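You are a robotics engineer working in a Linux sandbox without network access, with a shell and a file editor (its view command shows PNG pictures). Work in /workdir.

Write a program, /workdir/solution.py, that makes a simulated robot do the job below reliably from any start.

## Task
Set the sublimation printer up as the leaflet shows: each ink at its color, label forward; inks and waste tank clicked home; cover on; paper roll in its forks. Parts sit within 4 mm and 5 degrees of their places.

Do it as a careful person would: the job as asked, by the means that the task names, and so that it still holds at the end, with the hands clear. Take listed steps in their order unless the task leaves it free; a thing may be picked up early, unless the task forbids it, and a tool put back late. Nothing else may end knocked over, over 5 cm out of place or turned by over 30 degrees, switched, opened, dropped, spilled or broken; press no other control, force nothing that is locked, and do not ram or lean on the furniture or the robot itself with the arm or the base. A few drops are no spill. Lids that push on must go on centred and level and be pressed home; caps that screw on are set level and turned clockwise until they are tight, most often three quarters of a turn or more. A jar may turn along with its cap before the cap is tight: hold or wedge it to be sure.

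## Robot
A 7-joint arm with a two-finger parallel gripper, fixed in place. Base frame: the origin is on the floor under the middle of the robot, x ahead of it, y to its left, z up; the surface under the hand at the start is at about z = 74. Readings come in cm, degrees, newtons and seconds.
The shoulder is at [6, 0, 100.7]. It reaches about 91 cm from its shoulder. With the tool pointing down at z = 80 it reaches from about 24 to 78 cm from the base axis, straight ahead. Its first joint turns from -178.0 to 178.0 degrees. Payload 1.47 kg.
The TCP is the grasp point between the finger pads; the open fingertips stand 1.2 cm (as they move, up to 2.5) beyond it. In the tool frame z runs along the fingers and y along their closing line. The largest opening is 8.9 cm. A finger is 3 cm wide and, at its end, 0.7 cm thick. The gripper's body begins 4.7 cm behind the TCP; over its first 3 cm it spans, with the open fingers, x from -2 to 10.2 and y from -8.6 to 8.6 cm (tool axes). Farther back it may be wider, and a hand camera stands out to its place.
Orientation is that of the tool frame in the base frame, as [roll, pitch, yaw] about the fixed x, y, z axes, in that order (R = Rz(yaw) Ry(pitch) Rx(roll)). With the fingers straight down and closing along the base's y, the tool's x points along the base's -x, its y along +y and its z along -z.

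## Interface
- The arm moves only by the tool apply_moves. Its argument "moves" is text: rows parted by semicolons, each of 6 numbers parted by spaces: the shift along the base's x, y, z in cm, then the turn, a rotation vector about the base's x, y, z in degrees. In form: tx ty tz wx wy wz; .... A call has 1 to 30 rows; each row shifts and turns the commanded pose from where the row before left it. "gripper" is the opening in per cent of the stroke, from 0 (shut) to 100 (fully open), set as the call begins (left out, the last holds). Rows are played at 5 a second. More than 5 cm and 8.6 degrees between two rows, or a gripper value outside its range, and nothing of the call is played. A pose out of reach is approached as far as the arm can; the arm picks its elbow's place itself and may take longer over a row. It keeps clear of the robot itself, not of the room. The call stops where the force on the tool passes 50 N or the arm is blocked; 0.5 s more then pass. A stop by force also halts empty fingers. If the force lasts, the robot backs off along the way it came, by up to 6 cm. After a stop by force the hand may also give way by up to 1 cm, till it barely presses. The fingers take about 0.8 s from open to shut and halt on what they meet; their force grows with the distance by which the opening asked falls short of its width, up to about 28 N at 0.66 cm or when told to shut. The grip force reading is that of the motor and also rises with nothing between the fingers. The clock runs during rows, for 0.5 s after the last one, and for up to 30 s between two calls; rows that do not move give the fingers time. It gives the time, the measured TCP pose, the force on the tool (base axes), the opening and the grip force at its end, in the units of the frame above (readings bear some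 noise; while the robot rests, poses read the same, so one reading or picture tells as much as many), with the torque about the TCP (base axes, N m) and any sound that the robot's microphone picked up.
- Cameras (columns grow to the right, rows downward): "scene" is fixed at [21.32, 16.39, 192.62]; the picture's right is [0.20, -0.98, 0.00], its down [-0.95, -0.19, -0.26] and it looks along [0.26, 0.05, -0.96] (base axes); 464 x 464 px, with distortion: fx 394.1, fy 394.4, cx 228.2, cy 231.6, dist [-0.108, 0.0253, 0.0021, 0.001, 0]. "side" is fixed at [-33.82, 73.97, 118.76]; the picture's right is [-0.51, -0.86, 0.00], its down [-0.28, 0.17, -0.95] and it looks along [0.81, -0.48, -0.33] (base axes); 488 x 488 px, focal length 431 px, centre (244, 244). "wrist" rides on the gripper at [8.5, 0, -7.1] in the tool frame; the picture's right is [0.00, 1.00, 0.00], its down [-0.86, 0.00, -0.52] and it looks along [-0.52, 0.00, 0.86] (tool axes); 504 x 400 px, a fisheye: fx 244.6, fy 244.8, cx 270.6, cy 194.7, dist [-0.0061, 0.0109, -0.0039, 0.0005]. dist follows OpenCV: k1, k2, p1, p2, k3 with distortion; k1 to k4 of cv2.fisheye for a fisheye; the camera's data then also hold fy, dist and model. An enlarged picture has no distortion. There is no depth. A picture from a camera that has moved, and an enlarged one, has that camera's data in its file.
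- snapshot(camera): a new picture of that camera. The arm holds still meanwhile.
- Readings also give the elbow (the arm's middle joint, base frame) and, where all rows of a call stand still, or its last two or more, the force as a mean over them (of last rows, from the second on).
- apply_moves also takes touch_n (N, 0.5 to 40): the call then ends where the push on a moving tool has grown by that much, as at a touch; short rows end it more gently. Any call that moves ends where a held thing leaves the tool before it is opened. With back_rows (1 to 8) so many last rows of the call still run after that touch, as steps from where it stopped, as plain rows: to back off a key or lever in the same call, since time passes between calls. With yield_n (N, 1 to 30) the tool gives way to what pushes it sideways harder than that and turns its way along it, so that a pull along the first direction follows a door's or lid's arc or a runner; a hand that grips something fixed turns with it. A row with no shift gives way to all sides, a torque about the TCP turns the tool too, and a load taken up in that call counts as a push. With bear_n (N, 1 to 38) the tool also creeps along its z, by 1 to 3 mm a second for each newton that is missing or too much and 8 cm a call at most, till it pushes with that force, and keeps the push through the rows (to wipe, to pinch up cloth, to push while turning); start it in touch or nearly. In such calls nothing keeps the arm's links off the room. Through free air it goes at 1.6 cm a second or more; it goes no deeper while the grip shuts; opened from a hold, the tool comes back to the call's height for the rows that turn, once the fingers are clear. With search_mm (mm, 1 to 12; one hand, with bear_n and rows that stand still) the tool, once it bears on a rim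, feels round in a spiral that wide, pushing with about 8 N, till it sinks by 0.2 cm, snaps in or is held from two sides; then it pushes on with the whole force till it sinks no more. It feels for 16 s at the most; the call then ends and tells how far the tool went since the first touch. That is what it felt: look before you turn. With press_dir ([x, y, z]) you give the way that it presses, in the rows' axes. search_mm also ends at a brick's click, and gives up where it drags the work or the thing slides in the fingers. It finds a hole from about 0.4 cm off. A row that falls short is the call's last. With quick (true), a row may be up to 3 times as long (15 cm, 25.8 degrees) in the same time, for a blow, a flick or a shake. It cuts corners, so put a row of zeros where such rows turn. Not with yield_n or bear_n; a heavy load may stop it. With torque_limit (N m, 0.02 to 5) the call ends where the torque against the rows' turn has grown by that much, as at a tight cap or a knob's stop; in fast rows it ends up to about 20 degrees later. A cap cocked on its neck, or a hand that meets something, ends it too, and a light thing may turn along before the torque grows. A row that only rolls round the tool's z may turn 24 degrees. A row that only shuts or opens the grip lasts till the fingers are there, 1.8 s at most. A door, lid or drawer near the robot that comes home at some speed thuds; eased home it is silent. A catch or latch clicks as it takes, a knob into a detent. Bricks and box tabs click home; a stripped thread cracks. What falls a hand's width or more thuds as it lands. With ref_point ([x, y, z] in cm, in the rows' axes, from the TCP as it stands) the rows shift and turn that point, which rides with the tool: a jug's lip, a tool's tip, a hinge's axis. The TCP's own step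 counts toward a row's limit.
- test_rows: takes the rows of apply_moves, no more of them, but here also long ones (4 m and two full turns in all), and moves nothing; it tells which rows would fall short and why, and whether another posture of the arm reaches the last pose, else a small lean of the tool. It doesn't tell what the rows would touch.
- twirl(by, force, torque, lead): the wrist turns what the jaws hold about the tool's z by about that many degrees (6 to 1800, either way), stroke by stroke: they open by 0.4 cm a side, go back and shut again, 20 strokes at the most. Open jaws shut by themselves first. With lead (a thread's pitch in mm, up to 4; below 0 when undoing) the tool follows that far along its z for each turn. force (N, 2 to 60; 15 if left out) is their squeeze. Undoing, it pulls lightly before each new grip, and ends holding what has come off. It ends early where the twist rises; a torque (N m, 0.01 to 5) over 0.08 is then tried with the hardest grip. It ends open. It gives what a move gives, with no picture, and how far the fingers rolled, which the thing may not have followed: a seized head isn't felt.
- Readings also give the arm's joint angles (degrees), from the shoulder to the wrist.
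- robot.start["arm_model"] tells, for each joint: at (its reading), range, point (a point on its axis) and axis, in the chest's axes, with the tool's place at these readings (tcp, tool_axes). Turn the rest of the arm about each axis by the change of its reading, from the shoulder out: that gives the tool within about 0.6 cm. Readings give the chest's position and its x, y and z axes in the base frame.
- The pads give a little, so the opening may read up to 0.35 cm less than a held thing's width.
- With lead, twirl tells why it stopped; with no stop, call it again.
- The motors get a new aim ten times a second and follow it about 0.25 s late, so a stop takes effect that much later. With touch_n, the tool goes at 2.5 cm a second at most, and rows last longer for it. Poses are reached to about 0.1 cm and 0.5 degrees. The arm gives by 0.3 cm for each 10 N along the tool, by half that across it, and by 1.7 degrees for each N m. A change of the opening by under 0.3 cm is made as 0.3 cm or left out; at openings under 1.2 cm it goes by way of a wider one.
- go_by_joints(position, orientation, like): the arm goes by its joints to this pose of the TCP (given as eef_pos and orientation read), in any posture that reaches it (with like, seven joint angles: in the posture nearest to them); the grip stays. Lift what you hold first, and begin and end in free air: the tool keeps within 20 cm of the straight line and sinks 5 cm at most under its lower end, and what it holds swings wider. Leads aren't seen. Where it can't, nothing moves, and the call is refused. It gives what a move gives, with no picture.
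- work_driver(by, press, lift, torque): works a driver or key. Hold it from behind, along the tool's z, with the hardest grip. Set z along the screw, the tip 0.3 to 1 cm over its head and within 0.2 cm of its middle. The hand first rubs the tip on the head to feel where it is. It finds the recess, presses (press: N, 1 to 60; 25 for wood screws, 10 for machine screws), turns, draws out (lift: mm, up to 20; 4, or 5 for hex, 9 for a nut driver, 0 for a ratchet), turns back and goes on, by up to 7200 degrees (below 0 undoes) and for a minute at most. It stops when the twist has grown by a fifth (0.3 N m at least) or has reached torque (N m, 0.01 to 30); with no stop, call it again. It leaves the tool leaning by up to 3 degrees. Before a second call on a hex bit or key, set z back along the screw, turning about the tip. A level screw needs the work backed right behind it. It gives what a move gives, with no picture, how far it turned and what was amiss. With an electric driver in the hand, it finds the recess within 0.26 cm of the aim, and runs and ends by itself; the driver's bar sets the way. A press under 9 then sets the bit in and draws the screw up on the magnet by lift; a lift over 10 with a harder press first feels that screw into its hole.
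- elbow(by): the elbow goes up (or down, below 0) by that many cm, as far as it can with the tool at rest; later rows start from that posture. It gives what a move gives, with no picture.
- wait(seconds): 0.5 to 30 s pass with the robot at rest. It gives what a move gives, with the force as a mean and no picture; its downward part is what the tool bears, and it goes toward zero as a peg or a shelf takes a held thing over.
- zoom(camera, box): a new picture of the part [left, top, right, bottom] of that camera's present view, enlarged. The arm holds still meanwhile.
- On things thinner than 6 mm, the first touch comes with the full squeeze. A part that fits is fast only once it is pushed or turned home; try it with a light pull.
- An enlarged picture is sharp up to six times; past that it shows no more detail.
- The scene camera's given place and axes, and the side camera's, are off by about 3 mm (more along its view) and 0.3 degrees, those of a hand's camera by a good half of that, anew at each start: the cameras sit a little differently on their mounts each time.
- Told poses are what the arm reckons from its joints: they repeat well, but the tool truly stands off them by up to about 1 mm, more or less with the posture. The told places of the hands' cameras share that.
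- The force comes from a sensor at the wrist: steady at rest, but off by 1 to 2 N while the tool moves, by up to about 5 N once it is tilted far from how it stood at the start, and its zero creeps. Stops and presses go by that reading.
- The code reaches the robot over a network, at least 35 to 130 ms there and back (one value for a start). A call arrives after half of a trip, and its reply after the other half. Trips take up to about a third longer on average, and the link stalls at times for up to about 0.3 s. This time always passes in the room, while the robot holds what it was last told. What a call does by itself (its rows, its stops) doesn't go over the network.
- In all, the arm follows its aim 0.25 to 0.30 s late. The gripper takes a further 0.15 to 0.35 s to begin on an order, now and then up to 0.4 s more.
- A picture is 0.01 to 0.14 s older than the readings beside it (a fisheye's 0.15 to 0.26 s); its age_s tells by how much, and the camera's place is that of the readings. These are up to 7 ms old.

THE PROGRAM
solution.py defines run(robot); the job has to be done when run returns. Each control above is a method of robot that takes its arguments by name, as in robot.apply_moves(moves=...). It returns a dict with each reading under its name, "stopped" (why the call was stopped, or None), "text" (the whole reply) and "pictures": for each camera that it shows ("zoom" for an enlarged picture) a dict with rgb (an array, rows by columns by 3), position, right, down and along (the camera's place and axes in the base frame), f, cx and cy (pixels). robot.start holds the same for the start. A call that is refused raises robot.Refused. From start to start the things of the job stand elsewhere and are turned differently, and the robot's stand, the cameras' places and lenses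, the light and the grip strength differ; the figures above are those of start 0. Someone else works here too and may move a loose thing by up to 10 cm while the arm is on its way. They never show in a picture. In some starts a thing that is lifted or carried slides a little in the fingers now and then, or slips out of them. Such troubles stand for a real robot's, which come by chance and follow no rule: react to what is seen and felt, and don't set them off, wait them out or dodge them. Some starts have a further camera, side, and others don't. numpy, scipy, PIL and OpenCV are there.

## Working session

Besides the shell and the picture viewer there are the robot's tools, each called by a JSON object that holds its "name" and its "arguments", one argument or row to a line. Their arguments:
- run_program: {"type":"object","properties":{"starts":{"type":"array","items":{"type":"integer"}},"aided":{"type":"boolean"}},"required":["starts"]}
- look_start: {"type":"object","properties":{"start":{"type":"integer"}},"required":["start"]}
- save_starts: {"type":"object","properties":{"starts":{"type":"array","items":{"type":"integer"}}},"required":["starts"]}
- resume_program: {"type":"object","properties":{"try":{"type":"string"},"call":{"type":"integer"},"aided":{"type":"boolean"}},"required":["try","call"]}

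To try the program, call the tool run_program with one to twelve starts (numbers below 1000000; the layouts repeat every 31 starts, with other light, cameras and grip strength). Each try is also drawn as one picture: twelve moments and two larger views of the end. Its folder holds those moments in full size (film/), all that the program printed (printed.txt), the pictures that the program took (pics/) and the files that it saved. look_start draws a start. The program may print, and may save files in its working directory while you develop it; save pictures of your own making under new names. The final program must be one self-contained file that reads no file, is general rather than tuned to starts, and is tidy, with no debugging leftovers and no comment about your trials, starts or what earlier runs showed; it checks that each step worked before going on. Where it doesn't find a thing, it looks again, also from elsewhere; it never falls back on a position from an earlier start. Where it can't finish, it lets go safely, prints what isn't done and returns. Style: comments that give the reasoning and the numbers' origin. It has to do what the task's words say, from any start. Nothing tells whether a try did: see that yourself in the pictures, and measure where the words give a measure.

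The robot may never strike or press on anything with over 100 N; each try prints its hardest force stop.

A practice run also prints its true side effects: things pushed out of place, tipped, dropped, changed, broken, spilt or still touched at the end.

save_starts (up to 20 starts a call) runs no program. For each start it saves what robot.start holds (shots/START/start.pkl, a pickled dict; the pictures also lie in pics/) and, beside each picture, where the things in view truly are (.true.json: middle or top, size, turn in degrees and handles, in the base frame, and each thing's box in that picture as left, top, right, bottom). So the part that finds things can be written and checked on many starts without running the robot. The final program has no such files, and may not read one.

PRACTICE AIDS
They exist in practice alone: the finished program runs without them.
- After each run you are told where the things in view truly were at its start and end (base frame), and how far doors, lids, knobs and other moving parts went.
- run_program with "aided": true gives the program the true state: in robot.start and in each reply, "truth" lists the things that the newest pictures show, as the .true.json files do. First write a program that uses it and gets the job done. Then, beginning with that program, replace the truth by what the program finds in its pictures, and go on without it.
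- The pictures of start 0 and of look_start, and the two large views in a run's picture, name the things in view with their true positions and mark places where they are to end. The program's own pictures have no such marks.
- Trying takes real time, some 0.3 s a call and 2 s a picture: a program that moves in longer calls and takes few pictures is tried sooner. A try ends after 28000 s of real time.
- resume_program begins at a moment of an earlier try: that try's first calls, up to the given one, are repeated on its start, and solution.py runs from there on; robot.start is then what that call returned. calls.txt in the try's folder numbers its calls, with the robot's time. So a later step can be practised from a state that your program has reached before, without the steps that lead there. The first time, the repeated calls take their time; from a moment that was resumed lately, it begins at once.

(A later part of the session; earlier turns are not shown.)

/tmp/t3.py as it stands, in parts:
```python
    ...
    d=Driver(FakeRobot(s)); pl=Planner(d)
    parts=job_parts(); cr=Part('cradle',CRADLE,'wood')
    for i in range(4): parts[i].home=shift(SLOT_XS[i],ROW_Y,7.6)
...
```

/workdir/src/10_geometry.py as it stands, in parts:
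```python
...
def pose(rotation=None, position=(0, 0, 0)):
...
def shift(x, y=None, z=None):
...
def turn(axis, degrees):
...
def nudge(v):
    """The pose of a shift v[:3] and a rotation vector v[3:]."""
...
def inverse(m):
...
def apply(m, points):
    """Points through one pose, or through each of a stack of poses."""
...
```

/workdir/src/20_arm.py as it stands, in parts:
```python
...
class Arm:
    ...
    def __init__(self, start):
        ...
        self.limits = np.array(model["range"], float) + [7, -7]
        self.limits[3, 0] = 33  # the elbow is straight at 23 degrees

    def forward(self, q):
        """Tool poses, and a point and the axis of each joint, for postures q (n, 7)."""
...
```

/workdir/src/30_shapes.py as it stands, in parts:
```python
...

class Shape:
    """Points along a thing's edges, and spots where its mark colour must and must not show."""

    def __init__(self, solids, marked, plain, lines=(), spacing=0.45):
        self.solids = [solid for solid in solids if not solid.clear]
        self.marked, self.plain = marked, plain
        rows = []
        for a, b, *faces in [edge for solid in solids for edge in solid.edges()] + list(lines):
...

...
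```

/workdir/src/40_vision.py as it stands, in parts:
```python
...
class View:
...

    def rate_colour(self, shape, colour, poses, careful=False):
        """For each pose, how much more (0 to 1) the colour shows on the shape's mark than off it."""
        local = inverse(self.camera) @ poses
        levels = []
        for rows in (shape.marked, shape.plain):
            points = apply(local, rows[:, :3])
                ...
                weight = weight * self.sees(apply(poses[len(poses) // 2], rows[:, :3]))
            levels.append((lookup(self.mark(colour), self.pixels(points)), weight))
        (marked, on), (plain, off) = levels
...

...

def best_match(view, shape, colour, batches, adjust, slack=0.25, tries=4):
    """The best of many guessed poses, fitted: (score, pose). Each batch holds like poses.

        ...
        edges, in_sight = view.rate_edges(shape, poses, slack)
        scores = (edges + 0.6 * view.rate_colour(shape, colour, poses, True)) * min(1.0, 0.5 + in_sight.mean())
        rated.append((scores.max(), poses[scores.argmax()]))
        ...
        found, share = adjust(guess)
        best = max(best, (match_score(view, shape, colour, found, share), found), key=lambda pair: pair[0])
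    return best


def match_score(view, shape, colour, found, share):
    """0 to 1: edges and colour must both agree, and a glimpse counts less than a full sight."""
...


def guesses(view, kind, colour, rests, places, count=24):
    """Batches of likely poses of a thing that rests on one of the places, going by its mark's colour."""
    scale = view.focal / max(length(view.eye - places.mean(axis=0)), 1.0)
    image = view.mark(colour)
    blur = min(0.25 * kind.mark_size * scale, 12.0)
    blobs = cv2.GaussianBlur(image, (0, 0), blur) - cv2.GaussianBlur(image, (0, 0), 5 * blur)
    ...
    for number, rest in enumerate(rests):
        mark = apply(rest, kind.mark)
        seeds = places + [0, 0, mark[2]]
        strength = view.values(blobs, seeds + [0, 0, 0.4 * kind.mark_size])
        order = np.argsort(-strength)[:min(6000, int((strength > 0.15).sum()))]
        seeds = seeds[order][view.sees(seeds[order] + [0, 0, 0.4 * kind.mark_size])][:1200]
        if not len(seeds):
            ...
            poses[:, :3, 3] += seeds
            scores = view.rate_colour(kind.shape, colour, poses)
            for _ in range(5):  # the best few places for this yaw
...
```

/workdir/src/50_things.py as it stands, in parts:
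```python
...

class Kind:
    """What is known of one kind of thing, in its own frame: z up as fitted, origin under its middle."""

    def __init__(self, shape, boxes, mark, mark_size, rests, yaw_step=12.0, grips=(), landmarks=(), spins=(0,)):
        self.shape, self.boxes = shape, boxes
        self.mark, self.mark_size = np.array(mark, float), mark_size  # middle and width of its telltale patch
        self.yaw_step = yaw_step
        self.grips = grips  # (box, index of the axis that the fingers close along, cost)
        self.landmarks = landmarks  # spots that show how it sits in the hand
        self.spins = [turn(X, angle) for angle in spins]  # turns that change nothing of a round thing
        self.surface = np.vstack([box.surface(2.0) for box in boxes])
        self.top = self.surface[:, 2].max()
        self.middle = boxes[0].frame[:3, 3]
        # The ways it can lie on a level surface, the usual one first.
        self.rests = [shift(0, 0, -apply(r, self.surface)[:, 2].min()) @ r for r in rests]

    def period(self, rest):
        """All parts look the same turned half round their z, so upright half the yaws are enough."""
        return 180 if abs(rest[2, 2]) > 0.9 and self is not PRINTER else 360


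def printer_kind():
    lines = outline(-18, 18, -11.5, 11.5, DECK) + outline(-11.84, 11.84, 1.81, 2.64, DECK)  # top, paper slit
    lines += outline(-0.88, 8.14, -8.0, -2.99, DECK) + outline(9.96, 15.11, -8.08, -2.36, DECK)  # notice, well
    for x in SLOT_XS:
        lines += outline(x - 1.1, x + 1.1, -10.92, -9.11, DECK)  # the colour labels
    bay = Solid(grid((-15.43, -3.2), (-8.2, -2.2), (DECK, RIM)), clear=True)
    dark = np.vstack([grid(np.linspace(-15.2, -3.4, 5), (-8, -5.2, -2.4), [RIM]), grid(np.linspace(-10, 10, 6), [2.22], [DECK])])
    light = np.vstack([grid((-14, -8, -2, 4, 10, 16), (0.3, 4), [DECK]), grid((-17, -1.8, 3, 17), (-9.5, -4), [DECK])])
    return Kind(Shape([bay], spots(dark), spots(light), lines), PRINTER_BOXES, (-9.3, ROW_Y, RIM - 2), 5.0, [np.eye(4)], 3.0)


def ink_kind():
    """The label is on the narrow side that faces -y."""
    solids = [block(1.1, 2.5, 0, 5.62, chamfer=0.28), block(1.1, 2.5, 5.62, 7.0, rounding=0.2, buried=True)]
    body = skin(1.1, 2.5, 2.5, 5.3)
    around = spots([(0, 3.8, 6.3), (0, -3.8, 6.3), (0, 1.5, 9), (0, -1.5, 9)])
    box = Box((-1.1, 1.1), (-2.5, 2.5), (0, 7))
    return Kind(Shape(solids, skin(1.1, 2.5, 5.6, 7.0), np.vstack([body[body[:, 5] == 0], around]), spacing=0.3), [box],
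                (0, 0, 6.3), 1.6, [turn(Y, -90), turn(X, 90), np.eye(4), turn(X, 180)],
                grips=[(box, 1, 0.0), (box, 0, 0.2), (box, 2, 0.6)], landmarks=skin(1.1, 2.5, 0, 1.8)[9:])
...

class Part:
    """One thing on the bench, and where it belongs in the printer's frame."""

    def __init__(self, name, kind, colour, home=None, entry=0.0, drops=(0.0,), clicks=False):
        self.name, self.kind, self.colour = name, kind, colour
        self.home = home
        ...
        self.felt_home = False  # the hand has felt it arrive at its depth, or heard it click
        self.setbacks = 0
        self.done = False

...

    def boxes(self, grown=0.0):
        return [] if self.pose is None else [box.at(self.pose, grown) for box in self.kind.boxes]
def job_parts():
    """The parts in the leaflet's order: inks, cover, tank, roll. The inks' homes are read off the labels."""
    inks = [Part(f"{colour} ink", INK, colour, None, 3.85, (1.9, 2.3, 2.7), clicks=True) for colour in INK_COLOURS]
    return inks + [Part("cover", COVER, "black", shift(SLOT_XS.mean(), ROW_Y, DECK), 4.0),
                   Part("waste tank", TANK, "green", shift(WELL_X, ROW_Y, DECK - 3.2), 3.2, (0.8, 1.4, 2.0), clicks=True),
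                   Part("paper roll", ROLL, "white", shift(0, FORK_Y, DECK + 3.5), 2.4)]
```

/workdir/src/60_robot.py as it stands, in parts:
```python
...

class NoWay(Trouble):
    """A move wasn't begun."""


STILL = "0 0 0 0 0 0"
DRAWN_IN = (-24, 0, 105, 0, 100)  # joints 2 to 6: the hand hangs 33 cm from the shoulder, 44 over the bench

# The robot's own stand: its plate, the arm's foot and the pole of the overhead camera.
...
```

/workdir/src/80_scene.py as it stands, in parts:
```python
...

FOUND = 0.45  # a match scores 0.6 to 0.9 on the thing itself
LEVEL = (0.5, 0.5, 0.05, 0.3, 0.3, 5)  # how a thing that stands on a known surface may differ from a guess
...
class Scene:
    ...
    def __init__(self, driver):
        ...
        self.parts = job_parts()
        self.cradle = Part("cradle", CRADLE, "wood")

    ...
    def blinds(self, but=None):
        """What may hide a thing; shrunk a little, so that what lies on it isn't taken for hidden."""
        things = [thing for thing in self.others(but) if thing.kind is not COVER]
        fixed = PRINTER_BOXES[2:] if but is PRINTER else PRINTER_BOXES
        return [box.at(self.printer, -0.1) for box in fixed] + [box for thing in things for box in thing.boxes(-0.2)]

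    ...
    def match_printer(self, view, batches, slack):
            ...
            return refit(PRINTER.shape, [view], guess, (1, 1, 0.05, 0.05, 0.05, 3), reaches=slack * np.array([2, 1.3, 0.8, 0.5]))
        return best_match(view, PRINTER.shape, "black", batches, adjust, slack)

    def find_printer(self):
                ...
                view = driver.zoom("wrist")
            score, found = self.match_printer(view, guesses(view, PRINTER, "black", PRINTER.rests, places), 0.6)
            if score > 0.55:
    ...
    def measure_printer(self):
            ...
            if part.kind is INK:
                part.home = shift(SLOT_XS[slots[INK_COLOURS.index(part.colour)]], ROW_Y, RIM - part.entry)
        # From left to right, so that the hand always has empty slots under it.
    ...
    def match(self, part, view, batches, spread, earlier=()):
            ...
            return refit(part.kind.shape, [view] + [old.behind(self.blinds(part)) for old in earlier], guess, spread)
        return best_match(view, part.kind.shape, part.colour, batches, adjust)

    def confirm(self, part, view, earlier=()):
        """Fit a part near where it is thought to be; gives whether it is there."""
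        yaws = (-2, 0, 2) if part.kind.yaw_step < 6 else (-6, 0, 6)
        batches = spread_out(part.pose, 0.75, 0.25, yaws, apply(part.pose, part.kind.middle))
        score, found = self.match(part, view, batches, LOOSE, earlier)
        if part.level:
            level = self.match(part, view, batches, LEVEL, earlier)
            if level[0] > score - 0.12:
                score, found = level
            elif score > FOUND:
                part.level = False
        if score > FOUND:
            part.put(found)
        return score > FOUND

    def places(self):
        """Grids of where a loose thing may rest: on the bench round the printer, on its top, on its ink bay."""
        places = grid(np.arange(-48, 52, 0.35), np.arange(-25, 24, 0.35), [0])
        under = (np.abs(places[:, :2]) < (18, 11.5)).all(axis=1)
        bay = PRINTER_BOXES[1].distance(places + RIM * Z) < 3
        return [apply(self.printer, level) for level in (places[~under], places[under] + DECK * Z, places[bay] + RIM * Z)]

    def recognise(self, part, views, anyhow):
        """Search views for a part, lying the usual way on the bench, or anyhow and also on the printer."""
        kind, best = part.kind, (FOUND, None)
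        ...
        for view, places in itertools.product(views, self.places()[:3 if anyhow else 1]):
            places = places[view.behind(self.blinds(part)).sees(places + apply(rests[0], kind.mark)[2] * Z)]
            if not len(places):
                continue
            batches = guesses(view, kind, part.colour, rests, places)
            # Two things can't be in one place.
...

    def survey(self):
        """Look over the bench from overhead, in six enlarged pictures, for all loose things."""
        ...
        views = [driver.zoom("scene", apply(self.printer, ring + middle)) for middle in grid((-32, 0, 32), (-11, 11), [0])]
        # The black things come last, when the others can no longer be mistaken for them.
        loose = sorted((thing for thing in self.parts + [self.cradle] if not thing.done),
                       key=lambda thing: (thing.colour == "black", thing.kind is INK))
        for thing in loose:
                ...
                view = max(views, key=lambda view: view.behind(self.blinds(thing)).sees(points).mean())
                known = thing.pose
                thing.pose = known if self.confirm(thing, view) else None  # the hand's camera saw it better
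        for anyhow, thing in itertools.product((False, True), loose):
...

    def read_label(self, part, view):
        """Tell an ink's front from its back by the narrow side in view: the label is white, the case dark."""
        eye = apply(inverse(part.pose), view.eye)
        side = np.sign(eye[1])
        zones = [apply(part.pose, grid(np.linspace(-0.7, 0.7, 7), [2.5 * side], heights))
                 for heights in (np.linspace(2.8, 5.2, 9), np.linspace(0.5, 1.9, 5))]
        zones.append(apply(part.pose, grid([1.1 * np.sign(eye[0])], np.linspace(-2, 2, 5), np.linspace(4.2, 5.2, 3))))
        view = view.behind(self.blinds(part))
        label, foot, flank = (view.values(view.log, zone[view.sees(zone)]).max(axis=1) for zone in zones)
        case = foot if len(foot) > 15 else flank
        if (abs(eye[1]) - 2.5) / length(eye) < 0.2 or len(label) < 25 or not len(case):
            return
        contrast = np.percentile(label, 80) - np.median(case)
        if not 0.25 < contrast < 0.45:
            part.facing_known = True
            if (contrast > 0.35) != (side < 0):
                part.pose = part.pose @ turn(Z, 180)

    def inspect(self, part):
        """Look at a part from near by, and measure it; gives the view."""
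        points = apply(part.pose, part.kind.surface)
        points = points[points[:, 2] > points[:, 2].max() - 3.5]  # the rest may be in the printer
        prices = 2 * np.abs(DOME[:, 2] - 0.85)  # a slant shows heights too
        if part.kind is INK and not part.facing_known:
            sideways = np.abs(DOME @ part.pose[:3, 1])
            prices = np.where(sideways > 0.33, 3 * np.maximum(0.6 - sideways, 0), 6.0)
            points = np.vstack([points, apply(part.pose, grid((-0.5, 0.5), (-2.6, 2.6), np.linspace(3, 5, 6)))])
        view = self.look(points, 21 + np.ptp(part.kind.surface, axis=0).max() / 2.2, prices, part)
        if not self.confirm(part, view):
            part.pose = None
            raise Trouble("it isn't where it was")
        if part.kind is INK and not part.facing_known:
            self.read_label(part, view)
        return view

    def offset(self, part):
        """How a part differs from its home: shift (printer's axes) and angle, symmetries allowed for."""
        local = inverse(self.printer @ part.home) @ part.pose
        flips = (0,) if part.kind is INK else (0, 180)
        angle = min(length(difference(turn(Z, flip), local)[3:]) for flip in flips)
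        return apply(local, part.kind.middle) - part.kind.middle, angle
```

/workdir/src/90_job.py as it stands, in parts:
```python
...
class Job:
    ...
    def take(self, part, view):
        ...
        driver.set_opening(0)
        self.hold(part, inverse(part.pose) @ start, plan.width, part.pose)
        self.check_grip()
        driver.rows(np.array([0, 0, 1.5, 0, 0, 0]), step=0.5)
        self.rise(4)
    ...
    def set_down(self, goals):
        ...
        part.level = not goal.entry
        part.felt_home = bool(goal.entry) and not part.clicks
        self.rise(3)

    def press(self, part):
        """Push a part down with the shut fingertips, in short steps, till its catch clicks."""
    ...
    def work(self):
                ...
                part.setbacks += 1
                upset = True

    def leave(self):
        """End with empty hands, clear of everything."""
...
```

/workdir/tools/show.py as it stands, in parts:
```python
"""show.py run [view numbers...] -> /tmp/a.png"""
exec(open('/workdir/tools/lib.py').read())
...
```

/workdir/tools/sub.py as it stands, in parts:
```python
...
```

```bash
cd /workdir; cp -r src /tmp/src_015; cat > /tmp/e3.py <<'EOF'
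exec(open('tools/sub.py').read())
sub('30','''    """Points along a thing's edges, and spots where its mark colour must and must not show."""

    def __init__(self, solids, marked, plain, lines=(), spacing=0.45):
        self.solids = [solid for solid in solids if not solid.clear]
        self.marked, self.plain = marked, plain
''','''    """Points along a thing's edges, and spots where it is blank: grey or white, with no edge near."""

    def __init__(self, solids, blank, lines=(), spacing=0.45):
        self.solids = [solid for solid in solids if not solid.clear]
        self.blank = blank
''')
sub('30','''class Shape:''','''class Look:
    """What tells a thing by colour: spots where that must show, spots where it must not, and the
    middle and width of the coloured patch."""

    def __init__(self, colour, marked, plain, middle, size):
        self.colour, self.marked, self.plain = colour, marked, plain
        self.middle, self.size = np.array(middle, float), size


class Shape:''')
sub('40','''    def rate_colour(self, shape, colour, poses, careful=False):
        """For each pose, how much more (0 to 1) the colour shows on the shape's mark than off it."""''','''    def rate_colour(self, look, poses, careful=False):
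        """For each pose, how much more (0 to 1) the colour shows on the thing's patch than off it."""''')
sub('40','for rows in (shape.marked, shape.plain):','for rows in (look.marked, look.plain):')
sub('40','lookup(self.mark(colour), self.pixels(points))','lookup(self.mark(look.colour), self.pixels(points))')
sub('40','def best_match(view, shape, colour, batches,','def best_match(view, shape, look, batches,')
sub('40','view.rate_colour(shape, colour, poses, True))','view.rate_colour(look, poses, True))')
sub('40','(match_score(view, shape, colour, found, share), found)','(match_score(view, shape, look, found, share), found)')
s=open('src/40_vision.py').read()
a=s.index('def match_score'); b=s.index('def guesses')
s=s[:a]+'''def match_score(view, shape, look, found, share):
    """0 to 1: edges, colour and blank faces must all agree, and a glimpse counts less than a full sight."""
    edges, in_sight = view.rate_edges(shape, found[None], 0.08)
    colours = view.rate_colour(look, found[None], True)[0]
    points, normals = np.split(shape.blank, 2, axis=1)
    points = apply(found, points[(normals * unit(apply(inverse(found), view.eye) - points)).sum(axis=1) > 0.4])
    points = points[view.sees(points)]
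    blemished = (view.values(view.vivid, points) > 0.25) | (view.values(view.edge_maps(1), points).max(axis=1) > 0.55)
    return ((edges[0] + share) / 2 * min(1.0, 0.2 + 1.3 * colours) * min(1.0, 0.45 + 0.8 * in_sight.mean())
            * max(0.0, 1 - 1.5 * blemished.sum() / (len(blemished) + 4)))


'''+s[b:]
open('src/40_vision.py','w').write(s)
sub('40','def guesses(view, kind, colour, rests, places, count=24):','def guesses(view, kind, look, rests, places, count=24):')
sub('40','''going by its mark's colour''','going by colour')
sub('40','''    image = view.mark(colour)
    blur = min(0.25 * kind.mark_size * scale, 12.0)''','''    image = view.mark(look.colour)
    blur = min(0.25 * look.size * scale, 12.0)''')
sub('40','mark = apply(rest, kind.mark)','mark = apply(rest, look.middle)')
sub('40','view.values(blobs, seeds + [0, 0, 0.4 * kind.mark_size])','view.values(blobs, seeds + 0.6 * Z)')
sub('40','view.sees(seeds[order] + [0, 0, 0.4 * kind.mark_size])','view.sees(seeds[order] + 0.6 * Z)')
sub('40','view.rate_colour(kind.shape, colour, poses)','view.rate_colour(look, poses)')

s=open('src/50_things.py').read()
a=s.index('class Kind:'); b=s.index('class Part:')
s=s[:a]+'''class Kind:
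    """What is known of one kind of thing, in its own frame: z up as fitted, origin under its middle."""

    def __init__(self, shape, boxes, look, rests=(np.eye(4),), yaw_step=12.0, grips=(), landmarks=(), spins=(0,)):
        self.shape, self.boxes, self.look = shape, boxes, look
        self.yaw_step = yaw_step
        self.grips = grips  # (box, index of the axis that the fingers close along, cost)
        self.landmarks = landmarks  # spots that show how it sits in the hand
        self.spins = [turn(X, angle) for angle in spins]  # turns that change nothing of a round thing
        self.surface = np.vstack([box.surface(2.0) for box in boxes])
        self.top = self.surface[:, 2].max()
        self.middle = boxes[0].frame[:3, 3]
        # The ways it can lie on a level surface, the usual one first.
        self.rests = [shift(0, 0, -apply(r, self.surface)[:, 2].min()) @ r for r in rests]

    def period(self, rest):
        """All parts look the same turned half round their z, so upright half the yaws are enough."""
        return 180 if abs(rest[2, 2]) > 0.9 and self is not PRINTER else 360


def printer_kind():
    lines = outline(-18, 18, -11.5, 11.5, DECK) + outline(-11.84, 11.84, 1.81, 2.64, DECK)  # top, paper slit
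    lines += outline(-0.88, 8.14, -8.0, -2.99, DECK) + outline(9.96, 15.11, -8.08, -2.36, DECK)  # notice, well
    for x in SLOT_XS:
        lines += outline(x - 1.1, x + 1.1, -10.92, -9.11, DECK)  # the colour labels
    bay = Solid(grid((-15.43, -3.2), (-8.2, -2.2), (DECK, RIM)), clear=True)
    dark = np.vstack([grid(np.linspace(-15.2, -3.4, 5), (-8, -5.2, -2.4), [RIM]), grid(np.linspace(-10, 10, 6), [2.22], [DECK])])
    light = np.vstack([grid((-14, -8, -2, 4, 10, 16), (0.3, 4), [DECK]), grid((-17, -1.8, 3, 17), (-9.5, -4), [DECK])])
    return Kind(Shape([bay], spots(grid((-2, 4, 10, 16), [-0.2], [DECK]), Z), lines), PRINTER_BOXES,
                Look("black", spots(dark), spots(light), (-9.3, ROW_Y, RIM), 5.0), yaw_step=3.0)


def ink_kind():
    """A dark case with a coloured cap. The label is on the narrow side that faces -y."""
    solids = [block(1.1, 2.5, 0, 5.62, chamfer=0.28), block(1.1, 2.5, 5.62, 7.0, rounding=0.2, buried=True)]
    flanks = np.vstack([spots(grid([1.1 * s], np.linspace(-1.8, 1.8, 6), np.linspace(1, 5, 6)), s * X) for s in (1, -1)])
    box = Box((-1.1, 1.1), (-2.5, 2.5), (0, 7))
    return Kind(Shape(solids, flanks, spacing=0.3), [box], None, [turn(Y, -90), turn(X, 90), np.eye(4), turn(X, 180)],
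                grips=[(box, 1, 0.0), (box, 0, 0.2), (box, 2, 0.6)], landmarks=skin(1.1, 2.5, 0, 1.8)[9:])


def ink_look(colour):
    if colour != "black":
        case = skin(1.1, 2.5, 2.5, 5.3)
        around = spots([(0, 3.8, 6.3), (0, -3.8, 6.3), (0, 1.5, 9), (0, -1.5, 9)])
        return Look(colour, skin(1.1, 2.5, 5.62, 7), np.vstack([case[case[:, 5] == 0], around]), (0, 0, 6.3), 1.6)
    # The black cap is glossy and often no darker than the case; so the whole ink is held against a ring round it.
    half, rings = np.array([1.1, 2.5, 3.5]), []
    steps = grid(*[(-1, -0.5, 0, 0.5, 1)] * 3)
    for axis, sign in itertools.product(range(3), (1, -1)):
        ring = steps[(steps[:, axis] == 0) & (np.abs(steps).max(axis=1) == 1)]
        rings.append(spots(ring * (half + 1.3) + 3.5 * Z + 0.5 * sign * half * np.eye(3)[axis], sign * np.eye(3)[axis]))
    return Look(colour, skin(1.1, 2.5, 0, 7), np.vstack(rings), (0, 0, 3.5), 4.0)


def handled_kind(body, handle, colour, body_grips, **build):
    """A block with a coloured handle along x on top: half widths and the height of each one's top."""
    (x, y, deck), (hx, hy, top) = body, handle
    solids = [block(x, y, 0, deck, **build), block(hx, hy, deck, top, rounding=0.2, buried=True)]
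    around = np.vstack([grid((-hx / 2, hx / 2), (-2.2, 2.2), [top - 0.5]), grid((-hx - 1.5, hx + 1.5), [0], [top - 0.5])])
    boxes = [Box((-x, x), (-y, y), (0, deck)), Box((-hx, hx), (-hy, hy), (deck, top))]
    grips = [(boxes[1], 1, 0.0), (boxes[1], 0, 1.2)] + [(boxes[0], axis, 0.9) for axis in body_grips]
    blank = spots(grid(np.linspace(-1.4, 1.4, 5), [0], [top]), Z)[:5 * (colour == "black")]
    return Kind(Shape(solids, blank), boxes, Look(colour, skin(hx, hy, deck, top), spots(around), (0, 0, (deck + top) / 2), 1.5),
                [np.eye(4), turn(X, 90), turn(Y, 90), turn(X, 180)], grips=grips,
                landmarks=spots(grid((-x, x), (-y, y), [deck]), Z))


def roll_kind():
    """Paper, two flanges and the axle, along x; here the origin is on the axis."""
    solids = [drum(-10.8, 10.8, 2.5), drum(10.8, 11.2, 2.8), drum(-11.2, -10.8, 2.8)]
    paper = grid(np.linspace(-9, 9, 7), (-1.5, 0, 1.5), [0])
    around = np.vstack([grid((-8, -3, 3, 8), (-4.2, 4.2), [1]), grid((-12.8, 12.8), (-1.8, 1.8), [0])])
    boxes = [Box((-11.2, 11.2), (-2.7, 2.7), (-2.8, 2.8)), Box((-13.8, 13.8), (-0.5, 0.5), (-0.5, 0.5))]
    return Kind(Shape(solids, spots(paper, Z), spacing=0.7), boxes, Look("white", spots(paper), spots(around), (0, 0, 0), 4.5),
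                yaw_step=4.0, grips=[(Box((-3, 3), (-2.5, 2.5), (-0.9, 0.9)), 1, 0.0)],
                landmarks=spots(grid((-10.8, 10.8), (-1.0, 1.0), [2.6]), Z), spins=(0, 15, -15, 30, -30, 45, -45))


def cradle_kind():
    """The roll's wooden cradle: a board with chocks at its ends."""
    board = grid(np.linspace(-8, 8, 5), (-2.2, 0, 2.2), [0.8])
    around = np.vstack([grid((-6, 0, 6), (-4.5, 4.5), [1]), grid((-11, 11), (-1.5, 1.5), [1])])
    boxes = [Box((-9, 9), (-3, 3), (0, 0.9)), Box((5.5, 9), (-3.2, 3.2), (0, 2.3)), Box((-9, -5.5), (-3.2, 3.2), (0, 2.3))]
    return Kind(Shape([block(9, 3, 0, 0.8)], np.zeros((0, 6))), boxes, Look("wood", spots(board), spots(around), (0, 0, 0), 4.5),
                yaw_step=5.0)


PRINTER, INK, ROLL, CRADLE = printer_kind(), ink_kind(), roll_kind(), cradle_kind()
COVER = handled_kind((6.5, 3.4, 4.3), (2.2, 0.65, 5.9), "black", (1,), clear=True)
TANK = handled_kind((2.5, 2.8, 4.0), (1.75, 0.7, 5.8), "green", (0, 1), chamfer=0.2)


'''+s[b:]
open('src/50_things.py','w').write(s)
sub('50','''    def __init__(self, name, kind, colour, home=None, entry=0.0, drops=(0.0,), clicks=False):
        self.name, self.kind, self.colour = name, kind, colour''','''    def __init__(self, name, kind, home=None, entry=0.0, drops=(0.0,), clicks=False, look=None):
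        self.name, self.kind, self.look = name, kind, look or kind.look''')
sub('50','''INK, colour, None, 3.85, (1.9, 2.3, 2.7), clicks=True) for''','''INK, None, 3.85, (1.9, 2.3, 2.7), True, ink_look(colour)) for''')
sub('50','COVER, "black", shift','COVER, shift')
sub('50','TANK, "green", shift','TANK, shift')
sub('50','ROLL, "white", shift','ROLL, shift')
sub('80','Part("cradle", CRADLE, "wood")','Part("cradle", CRADLE)')
sub('80','best_match(view, PRINTER.shape, "black",','best_match(view, PRINTER.shape, PRINTER.look,')
sub('80','guesses(view, PRINTER, "black",','guesses(view, PRINTER, PRINTER.look,')
sub('80','INK_COLOURS.index(part.colour)','INK_COLOURS.index(part.look.colour)')
sub('80','best_match(view, part.kind.shape, part.colour,','best_match(view, part.kind.shape, part.look,')
sub('80','apply(rests[0], kind.mark)[2]','apply(rests[0], part.look.middle)[2]')
sub('80','guesses(view, kind, part.colour,','guesses(view, kind, part.look,')
sub('80','thing.colour == "black"','thing.look.colour == "black"')
EOF
python /tmp/e3.py; sed -i "s/Part('cradle',CRADLE,'wood')/Part('cradle',CRADLE)/" /tmp/t3.py; cp /tmp/t3.py tools/plan_test.py
cat > tools/survey_test.py <<'EOF'
"""offline survey on the data-collection runs"""
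exec(open('/workdir/tools/show.py').read())
np.set_printoptions(precision=2,suppress=True,linewidth=200)
def cases():
    for s in range(13):
        f=f'/workdir/runs/010_start{s}/tiles.pkl'
        if os.path.exists(f):
            out,th,rd=pickle.load(open(f,'rb')); t=th['sublimation printer']
            d=Driver(FakeRobot(s)); d.reading=rd
            yield s,d,shift(*t['centre'][:2],74)@turn(Z,t['yaw']),[View(p,camera_pose(p),d.arm_boxes()) for p in out[1:]],th
old=Scene.match; log=[]
def m(s,part,view,*a,**k):
    r=old(s,part,view,*a,**k); log.append((part.name,r)); return r
Scene.match=m
want=list(map(int,sys.argv[1:]))
for s,d,P,views,th in cases():
    if want and s not in want: continue
    sc=Scene(d); sc.printer=P; t=time.time(); txt=''
    loose=sorted(sc.parts+[sc.cradle],key=lambda t:(t.look.colour=='black',t.kind is INK))
    for p in loose:
        log.clear(); sc.recognise(p,views,False)
        if NAMES[p.name] not in th: continue
        T=true_pose(p.name,th[NAMES[p.name]]); mid=lambda Q:apply(Q,p.kind.middle)
        good=[r[0] for n,r in log if r[1] is not None and length(mid(r[1])-mid(T))<2]; bad=[r[0] for n,r in log if r[1] is not None and length(mid(r[1])-mid(T))>=2]
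        flip=p.pose is not None and p.kind is INK and p.pose[:3,2]@T[:3,2]<0.9
        txt+=f" {p.name[:3]} {max(good,default=0):.2f}/{max(bad,default=0):.2f}{'F' if flip else ''}"
    # false alarms for the black ink anywhere, with the true one blanked out
    b=sc.parts[0]; sc.cradle2=b.pose; ghost=Part('ghost',INK,look=b.look); log.clear(); sc.recognise(ghost,views,True)
    print(s,txt,'| ghost',np.sort([r[0] for n,r in log])[::-1][:3],f'{time.time()-t:.0f}s',flush=True)
EOF
python tools/survey_test.py
```

```text
(no output)
```

```bash
cd /workdir; find runs/010_start0 -type f | grep -v -E "png|json"; find . -name "tiles.pkl" | head -3; grep -l tiles /tmp/*.py; cat /tmp/t4.py | head -30
```

```text
runs/010_start0/calls.txt
runs/010_start0/solution.py
runs/010_start0/printed.txt
exec(open('/workdir/tools/lib.py').read())
print(FakeRobot(0).start['arm_model']['range'])
for s in map(int,sys.argv[1:]):
    th=truth(s)
    if 'sublimation printer' not in th: continue
    P=true_printer(s); d=Driver(FakeRobot(s)); pl=Planner(d)
    parts=job_parts(); cr=Part('cradle',CRADLE,'wood')
    for i in range(4): parts[i].home=shift(SLOT_XS[i],ROW_Y,7.6)
    for p in parts+[cr]: p.pose=true_pose(p.name,th[NAMES[p.name]]) if NAMES[p.name] in th else None
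    for p in parts[:4]:
        obs=[b.at(P) for b in PRINTER_BOXES+KEEP_OUT]+[b for o in parts+[cr] if o is not p for b in o.boxes()]
        c=apply(p.pose,INK.middle); rad=c-d.arm.shoulder; cap=p.pose[:3,2]
        ang=(np.degrees(np.arctan2(cap[1],cap[0])-np.arctan2(rad[1],rad[0]))+180)%360-180
        line=f"{s} {p.name[:3]} r{length(rad[:2]):.0f} cap{ang:.0f} at{apply(inverse(P),c)[:2].round()}"
        tools,widths,costs,fam=all_grasps(INK)
        for tilt in (15,30,45,60):
            st=p.pose@tools
            m=(widths==5)&(np.abs(lean(st)-tilt)<1)&(tools[:,2,2]<0)&(st[:,2,0]>0)
            g=hand_gaps(st[m],[5,6.6],obs,.25)>=.25
            e=shift(0,0,1.9)@P@p.home@tools[m]
            h=hand_gaps(e,[5,5.8],obs,.45)>=.45
            ik=d.arm.postures(st[m][:1])[1]; ik2=d.arm.postures(e[:1])[1]
            line+=f" | {tilt}: {g.sum()},{h.sum()},{(g&h).sum()} ik{len(ik)},{len(ik2)}"
            if len(ik): line+=f" cl{d.clearance(ik,obs,5,None,False).max():.0f}"
        print(line,flush=True)
        p.pose=P@p.home
```

```bash
cd /workdir; ls runs/010_start0/pics; cat runs/010_start0/printed.txt | tail -8; ls runs/010_start5/pics | wc -l
```

```text
000_scene.json
000_scene.png
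000_side.json
000_side.png
000_wrist.json
000_wrist.png
002_zoom.json
002_zoom.png
  File "<frozen runpy>", line 203, in _run_module_as_main
  File "<frozen runpy>", line 88, in _run_code
  File "solution.py", line 16, in run
    th={t['name']:t for t in r['truth']}; t=th['sublimation printer']; Pr=shift(*t['centre'][:2],74)@turn(Z,t['yaw'])
                                            ~~^^^^^^^^^^^^^^^^^^^^^^^
KeyError: 'sublimation printer'
8
```

```bash
cd /workdir; cat > tools/survey_test.py <<'EOF'
"""offline survey on saved runs: survey_test.py run..."""
exec(open('/workdir/tools/show.py').read())
import re
np.set_printoptions(precision=2,suppress=True,linewidth=200)
def printer_from_log(run):
    l=[l for l in open(f'/workdir/runs/{run}/log.txt') if '] printer [' in l][0]
    return nudge(np.array(l.split('printer [')[1].split(']')[0].split(),float))
old=Scene.match; log=[]
def m(s,part,view,*a,**k):
    r=old(s,part,view,*a,**k); log.append((part.name,r)); return r
Scene.match=m
for run in sys.argv[1:]:
    s=int(run.split('start')[1]); V=views_of(run); th=truth(s); P=printer_from_log(run)
    k=[i for i,r in enumerate(V) if r['camera'][2,3]>150 and r['marks'] and r['marks'][0][0]=='PRINTER'][1]
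    views=[load_view(r) for r in V[k+1:k+7]]
    sc=Scene(Driver(FakeRobot(s%31))); sc.printer=P; t=time.time(); txt=''
    loose=sorted(sc.parts+[sc.cradle],key=lambda t:(t.look.colour=='black',t.kind is INK))
    for p in loose:
        log.clear(); sc.recognise(p,views,False)
        if NAMES[p.name] not in th: continue
        T=true_pose(p.name,th[NAMES[p.name]]); mid=lambda Q:apply(Q,p.kind.middle)
        good=[r[0] for n,r in log if r[1] is not None and length(mid(r[1])-mid(T))<2]; bad=[r[0] for n,r in log if r[1] is not None and length(mid(r[1])-mid(T))>=2]
        flip=p.pose is not None and p.kind is INK and p.pose[:3,2]@T[:3,2]<0.9
        txt+=f" {p.name[:3]} {max(good,default=0):.2f}/{max(bad,default=0):.2f}{'F' if flip else ''}"
    ghost=Part('ghost',INK,look=sc.parts[0].look); log.clear(); sc.recognise(ghost,views,True)
    top=sorted(log,key=lambda e:-e[1][0])[:2]
    print(s,txt,'| ghost',[(round(r[0],2),apply(inverse(P)@r[1],INK.middle).round().tolist()) for n,r in top],f'{time.time()-t:.0f}s',flush=True)
EOF
python tools/survey_test.py 015_start1 015_start4 015_start9 015_start10
```

```text
1  was 0.75/0.00 pap 0.90/0.34 cra 0.00/0.45 cya 0.81/0.00 mag 0.79/0.00 yel 0.84/0.00 cov 0.89/0.16 bla 0.81/0.07 | ghost [(np.float64(0.72), [-14.0, -8.0, 13.0]), (np.float64(0.68), [-14.0, -8.0, 13.0])] 36s
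4  was 0.84/0.00 pap 0.87/0.34 cya 0.79/0.00 mag 0.89/0.00 yel 0.81/0.00 cov 0.93/0.21 bla 0.90/0.16 | ghost [(np.float64(0.85), [-14.0, -6.0, 15.0]), (np.float64(0.81), [-14.0, -6.0, 14.0])] 33s
9  was 0.86/0.00 pap 0.70/0.33 cya 0.73/0.00 mag 0.75/0.00 yel 0.90/0.00 cov 0.86/0.22 bla 0.87/0.21 | ghost [(np.float64(0.7), [-14.0, -6.0, 15.0]), (np.float64(0.67), [-14.0, -6.0, 15.0])] 34s
10  was 0.84/0.00 pap 0.89/0.36 cya 0.89/0.06 mag 0.91/0.00 yel 0.88/0.00 cov 0.82/0.00 bla 0.97/0.14F | ghost [(np.float64(0.77), [19.0, 2.0, 2.0]), (np.float64(0.76), [19.0, -5.0, 3.0])] 35s
```

```bash
cd /workdir; cat > tools/label_test.py <<'EOF'
exec(open('/workdir/tools/show.py').read())
import re
ims=[]
for run in sys.argv[1:]:
    V=views_of(run)
    l=[l for l in open(f'/workdir/runs/{run}/log.txt') if '] printer [' in l][0]; P=nudge(np.array(l.split('printer [')[1].split(']')[0].split(),float))
    for n,r in enumerate(V):
        if r['camera'][2,3]>150 or not r['marks'] or r['marks'][-1][0]!='INK' or r['marks'][-1][1]=='held': continue
        k,name,sc,Q=max(r['marks'],key=lambda m:m[2])
        if sc<.55: continue
        v=load_view(r).behind([b.at(P,-.1) for b in PRINTER_BOXES]); eye=apply(inverse(Q),v.eye); side=np.sign(eye[1]); slant=(abs(eye[1])-2.5)/length(eye)
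        if slant<.15: continue
        g=apply(Q,grid(np.linspace(1.3,-1.3,40),[2.5*side],np.linspace(-.3,7.3,116))); im=v.values(v.rgb,g).reshape(40,116,3); im[~v.sees(g).reshape(40,116)]*=[1,.3,.3]
        zone=apply(Q,grid(np.linspace(-.75,.75,11),[2.5*side],np.linspace(2.6,5.3,19))); s=v.values(v.log,zone[v.sees(zone)])
        if len(s)<20: continue
        a=np.ptp(np.percentile(s.min(1),(6,90)))
        im=cv2.resize(np.clip(im,0,255).astype(np.uint8),None,fx=2,fy=2); im=np.vstack([im,np.zeros((16,232,3),np.uint8)])
        cv2.putText(im,f"{run[-2:]}/{n} sl{slant:.2f} n{len(s)} c{a:.2f}",(2,92),0,.45,(255,255,0),1,cv2.LINE_AA); ims.append(im)
save('/tmp/a.png',mont(ims,7)); print(len(ims))
EOF
python tools/label_test.py 015_start1 015_start4 015_start9 015_start10 013_start1
```

```text
48
```

View /tmp/a.png

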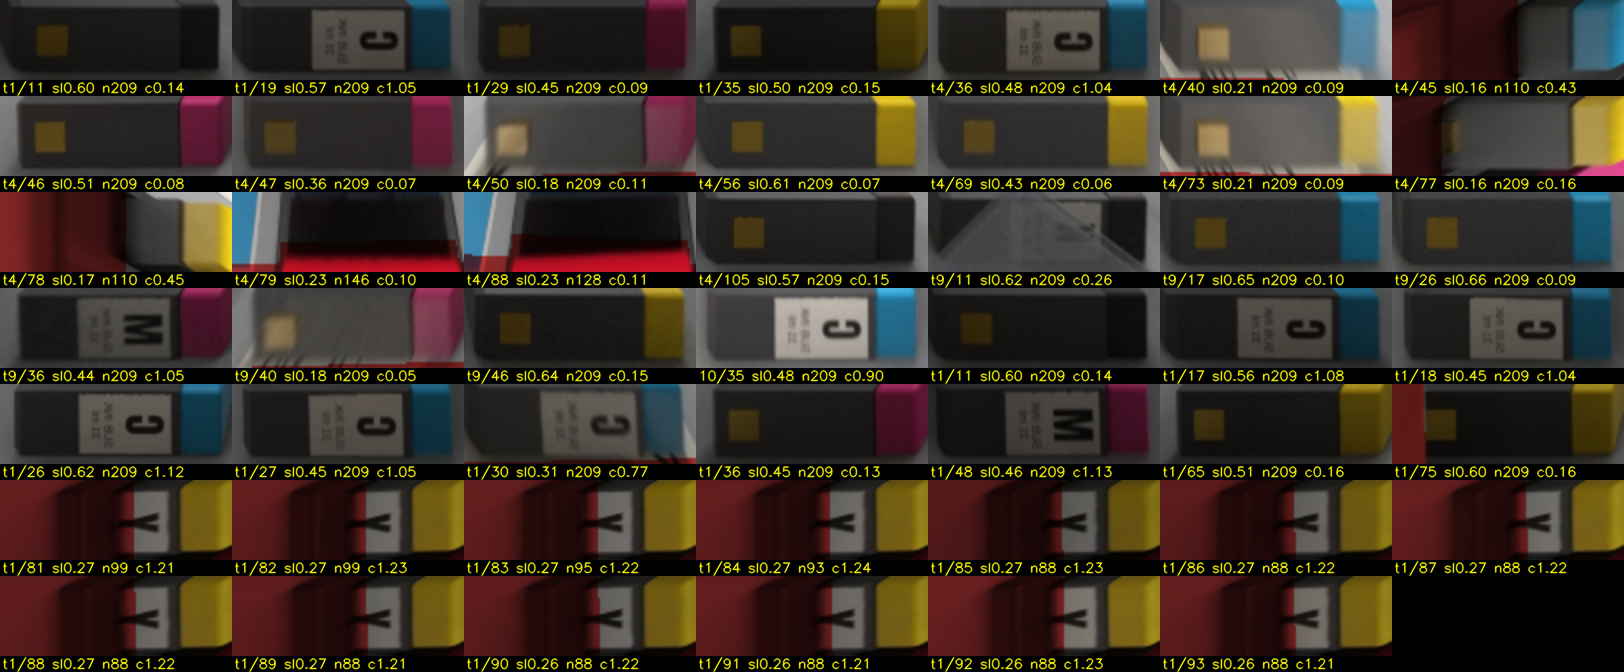

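```bash
cd /workdir; cat > /tmp/e4.py <<'EOF'
exec(open('tools/sub.py').read())
sub('20','''        self.limits[3, 0] = 33  # the elbow is straight at 23 degrees
''','''        self.limits[3, 0] = 33  # the elbow is straight at 23 degrees
        self.limits[4], self.limits[5, 0] = (-140, 140), 6  # the wrist is never turned inside out
''')
sub('80','''        things = [thing for thing in self.others(but) if thing.kind is not COVER]
''','')
sub('80','''[box for thing in things for box in thing.boxes(-0.2)]''','''[box for thing in self.others(but) for box in thing.boxes(-0.2)]''')
sub('80','''        self.cradle = Part("cradle", CRADLE)
''','''        self.cradle = Part("cradle", CRADLE)
        self.first_views = self.last_views = []  # from overhead
''')
sub('80','''FOUND = 0.45  # a match scores 0.6 to 0.9 on the thing itself''','''FOUND = 0.5  # a match scores 0.7 to 0.95 on the thing itself''')
s=open('src/80_scene.py').read()
a=s.index('    def confirm('); b=s.index('    def places(')
s=s[:a]+'''    def confirm(self, part, view, earlier=()):
        """Fit a part near where it is thought to be; gives whether it is there."""
        yaws = (-2, 0, 2) if part.kind.yaw_step < 6 else (-6, 0, 6)
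        middle = apply(part.pose, part.kind.middle)
        starts = [part.pose]
        if part.kind is INK and part.look.colour == "black" and not part.facing_known:
            starts.append(part.pose @ shift(0, 0, INK.top) @ turn(X, 180))  # from afar its two ends look alike
        fits = []
        for start in starts:
            batches = spread_out(start, 0.75, 0.25, yaws, middle)
            if part.level:  # worth a little more, as it takes less to explain
                score, found = self.match(part, view, batches, LEVEL, earlier)
                fits.append((score + 0.12, score, found, True))
            else:
                batches += [shift(0, 0, rise) @ poses for rise in (-0.8, -0.4, 0.4) for poses in batches]
            score, found = self.match(part, view, batches, LOOSE, earlier)
            fits.append((score, score, found, False))
        fits = [entry for entry in fits if entry[1] > FOUND]
        if fits:
            *_, found, part.level = max(fits, key=lambda entry: entry[0])
            part.put(found)
        return bool(fits)

'''+s[b:]
a=s.index('    def recognise('); b=s.index('    def survey(')
s=s[:a]+'''    def as_at_first(self, points):
        """Whether some points look from overhead as they did before anything was moved."""
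        for first, last in zip(self.first_views, self.last_views):
            if (first.sees(points) & last.sees(points)).all():
                change = np.abs(first.values(first.log, points) - last.values(last.log, points)).max(axis=1)
                return np.mean(change > 0.2) < 0.3  # the arm's shadow makes less of a difference
        return False

    def recognise(self, part, views, anyhow):
        """Search views for a part, lying the usual way on the bench, or anyhow and also on the printer."""
        kind, best = part.kind, (FOUND, None)
        rests = kind.rests if anyhow else kind.rests[:1]
        if kind is ROLL:
            rests = rests + [shift(0, 0, 0.9) @ rests[0]]  # on its cradle
        solids = [box.at(self.printer, -0.3) for box in PRINTER_BOXES + KEEP_OUT]
        solids += [box for thing in self.others(part) if {kind, thing.kind} != {ROLL, CRADLE} for box in thing.boxes(-0.2)]
        inner = kind.middle + 0.6 * (kind.surface - kind.middle)

        def possible(where):
            """Not inside another thing, not twice disproved from near by, and not a piece of the printer."""
            points = apply(where, inner)
            return (gaps(points[None], 0.0, solids)[0] > 0 and len(part.misses_at(where)) < 2
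                    and not (anyhow and part.handled and self.as_at_first(points)))

        for view, places in itertools.product(views, self.places()[:3 if anyhow and part.handled else 1]):
            places = places[view.behind(self.blinds(part)).sees(places + apply(rests[0], part.look.middle)[2] * Z)]
            if len(places):
                batches = [poses for poses in guesses(view, kind, part.look, rests, places) if possible(poses[len(poses) // 2])]
                best = max(best, self.match(part, view, batches, LEVEL), key=lambda pair: pair[0])
        if best[1] is not None:
            part.put(best[1])
            part.level, part.facing_known = kind is not ROLL, False
        return best[1] is not None

'''+s[b:]
a=s.index('    def read_label('); b=s.index('    def offset(')
s=s[:a]+'''    def read_label(self, part, view):
        """Tell an ink's front from its back by the narrow side in view: black print on white, or blank case."""
        eye = apply(inverse(part.pose), view.eye)
        side = np.sign(eye[1])
        zone = apply(part.pose, grid(np.linspace(-0.75, 0.75, 11), [2.5 * side], np.linspace(2.6, 5.2, 19)))
        zone = zone[view.behind(self.blinds(part)).sees(zone)]
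        if (abs(eye[1]) - 2.5) / length(eye) < 0.22 or len(zone) < 70:
            return
        # The print spans 0.8 to 1.2 in logarithms, the blank side under 0.2; anything between is left open.
        contrast = np.ptp(np.percentile(view.values(view.log, zone).min(axis=1), (6, 90)))
        if not 0.25 < contrast < 0.6:
            part.facing_known = True
            if (contrast > 0.4) != (side < 0):
                part.pose = part.pose @ turn(Z, 180)

    def inspect(self, part):
        """Look at a part from near by, from another side than any that showed too little, and measure it."""
        points = apply(part.pose, part.kind.surface)
        points = points[points[:, 2] > points[:, 2].max() - 3.5]  # the rest may be in the printer
        prices = 2 * np.abs(DOME[:, 2] - 0.85)  # a slant shows heights too
        unread = part.kind is INK and not part.facing_known
        if unread:
            sideways = np.abs(DOME @ part.pose[:3, 1])
            prices = np.where(sideways > 0.4, 3 * np.maximum(0.55 - sideways, 0), 6.0)
            points = np.vstack([points, apply(part.pose, grid((-0.5, 0.5), (-2.6, 2.6), np.linspace(3, 5, 6)))])
        for way in part.misses_at(part.pose):
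            prices = prices + 3 * (DOME @ way > 0.87)
        view = self.look(points, 21 + np.ptp(part.kind.surface, axis=0).max() / 2.2, prices, part)
        middle = apply(part.pose, part.kind.middle)
        if not self.confirm(part, view):
            part.misses.append((middle, unit(view.eye - middle)))
            part.pose = None
            raise Trouble("it isn't where it was")
        if unread:
            self.read_label(part, view)
            if not part.facing_known:
                part.misses.append((middle, unit(view.eye - middle)))
                raise Unsure("its label can't be read from here")
        return view

'''+s[b:]
open('src/80_scene.py','w').write(s)
sub('80','''        # The black things come last''','''        self.first_views, self.last_views = self.first_views or views, views
        # The black things come last''')
sub('80','''                known = thing.pose
                thing.pose = known if self.confirm(thing, view) else None  # the hand's camera saw it better''',
'''                if not self.confirm(copy.copy(thing), view, but=thing):  # the hand's camera saw it better
                    thing.pose = None''')
sub('80','''                if not self.confirm(copy.copy(thing), view, but=thing):  # the hand's camera saw it better
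                    thing.pose = None''','''                known, level = thing.pose, thing.level  # kept if they hold, as the hand's camera saw it better
                thing.pose, thing.level = known if self.confirm(thing, view) else None, level''')
sub('60','''class NoWay(Trouble):
    """A move wasn't begun."""
''','''class NoWay(Trouble):
    """A move wasn't begun."""


class Unsure(Trouble):
    """A look showed too little, but nothing is amiss."""
''')
sub('50','''        self.setbacks = 0
''','''        self.handled = False  # it has been lifted, so it may have come down anywhere
        self.misses = []  # (place, direction) of close looks that didn't show what they should
        self.setbacks = 0
''')
sub('50','''    def boxes(self, grown=0.0):''','''    def misses_at(self, where):
        return [way for place, way in self.misses if length(place - apply(where, self.kind.middle)) < 2]

    def boxes(self, grown=0.0):''')
sub('90','''        if part.kind is INK and not part.facing_known:
            return
''','')
sub('90','''        self.hold(part, inverse(part.pose) @ start, plan.width, part.pose)
''','''        self.hold(part, inverse(part.pose) @ start, plan.width, part.pose)
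        part.handled, part.misses = True, []
''')
sub('90','''        part.felt_home = bool(goal.entry) and not part.clicks
''','''        part.felt_home = bool(goal.entry) and not part.clicks
        if goal.entry:  # an ink's label is read once more in the slot, before it is pressed
            part.facing_known = False
''')
sub('90','''                upset = True

    def leave''','''                upset = not isinstance(trouble, Unsure)

    def leave''')
EOF
python /tmp/e4.py; python tools/show.py 015_start4 38 39 42 43 52 53 58 59 60 75 76 117 118;  grep -v -E "match|survey |printer v" runs/015_start4/log.txt | cut -c1-170 | grep -v -E "joints off" | tail -42
```

```text
[788]   offset cover [ 0.11  0.01 -0.06] 0.3 deg
[788] ADVANCE waste tank
[792] TAKE waste tank
[792] PLAN waste tank 52 cost 2.6 w 5.0 lean 0/0 drop 1.4 home [-37.  52.  -3.  58.   3.  70.  57.] [-34.  29.   4.  85.  -2.  66. -30.]
[820] SET_DOWN 
[821]   in hand v122 [0. 0. 0. 0. 0. 0.] w 4.99
[824]     travel failed the held thing left the tool; the commanded pose is now the measured one [-35.  43.  -2.  63.   2.  74.  30.] [-34.  29.   4.  85.  -2.  66. -30.]
[824] >>> waste tank: the held thing left the tool; the commanded pose is now the measured one
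[824] RECOVER 
[827] SURVEY
[830]   NOT confirmed cradle
[830] ADVANCE waste tank
[839] TAKE waste tank
[839] PLAN waste tank 40 cost 2.8 w 5.0 lean 0/0 drop 1.4 home [-40.  52.   6.  47.  -5.  82.  69.] [-34.  29.   4.  85.  -2.  66. -30.]
[864] SET_DOWN 
[865]   in hand v132 [0. 0. 0. 0. 0. 0.] w 4.99
[870]   in hand v133 [0. 0. 0. 0. 0. 0.] w 4.99
[879] ADVANCE waste tank
[883]   offset waste tank [-0.14  0.05  0.2 ] 0.7 deg
[883] PRESS waste tank
[883]   offset waste tank [-0.14  0.05  0.2 ] 0.7 deg
[890]     apply_moves z 89.86 F [0.3 0.  2.8] w 0.00  stopped in row 5: the force on the tool 
[892]     apply_moves z 89.85 F [-2.5  1.  12.6] w 0.00  
[893]     apply_moves z 89.85 F [-2.6  1.1 17.4] w 0.00  
[894]     apply_moves z 89.83 F [-2.4  1.  21.9] w 0.00  
[896]     apply_moves z 89.76 F [-3.6  2.1 25.6] w 0.00 snap 
[898] ADVANCE waste tank
[902]   offset waste tank [-0.1  -0.08 -0.03] 0.2 deg
[902] ADVANCE paper roll
[906] TAKE paper roll
[906] PLAN paper roll 6 cost 4.4 w 5.0 lean 33/33 drop 0.0 home [-33.  65. -17.  49.  20.  35. 146.] [-26.  47.  -6.  51.  37.  87.  52.]
[932] SET_DOWN 
[933]   in hand v138 [0. 0. 0. 0. 0. 0.] w 4.99
[940]   in hand v139 [0. 0. 0. 0. 0. 0.] w 4.96
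[946]     apply_moves z 89.72 F [ 0.4  0.6 -1. ] w 4.96  stopped in row 16: the force on the tool
[949] ADVANCE paper roll
[953]   offset paper roll [-0.08  0.   -0.04] 0.1 deg
[953] ADVANCE cover
[958]   offset cover [ 0.1   0.06 -0.07] 0.5 deg
[958] RECOVER 
[962] >>> The printer is set up.
[962] cpu 195
```

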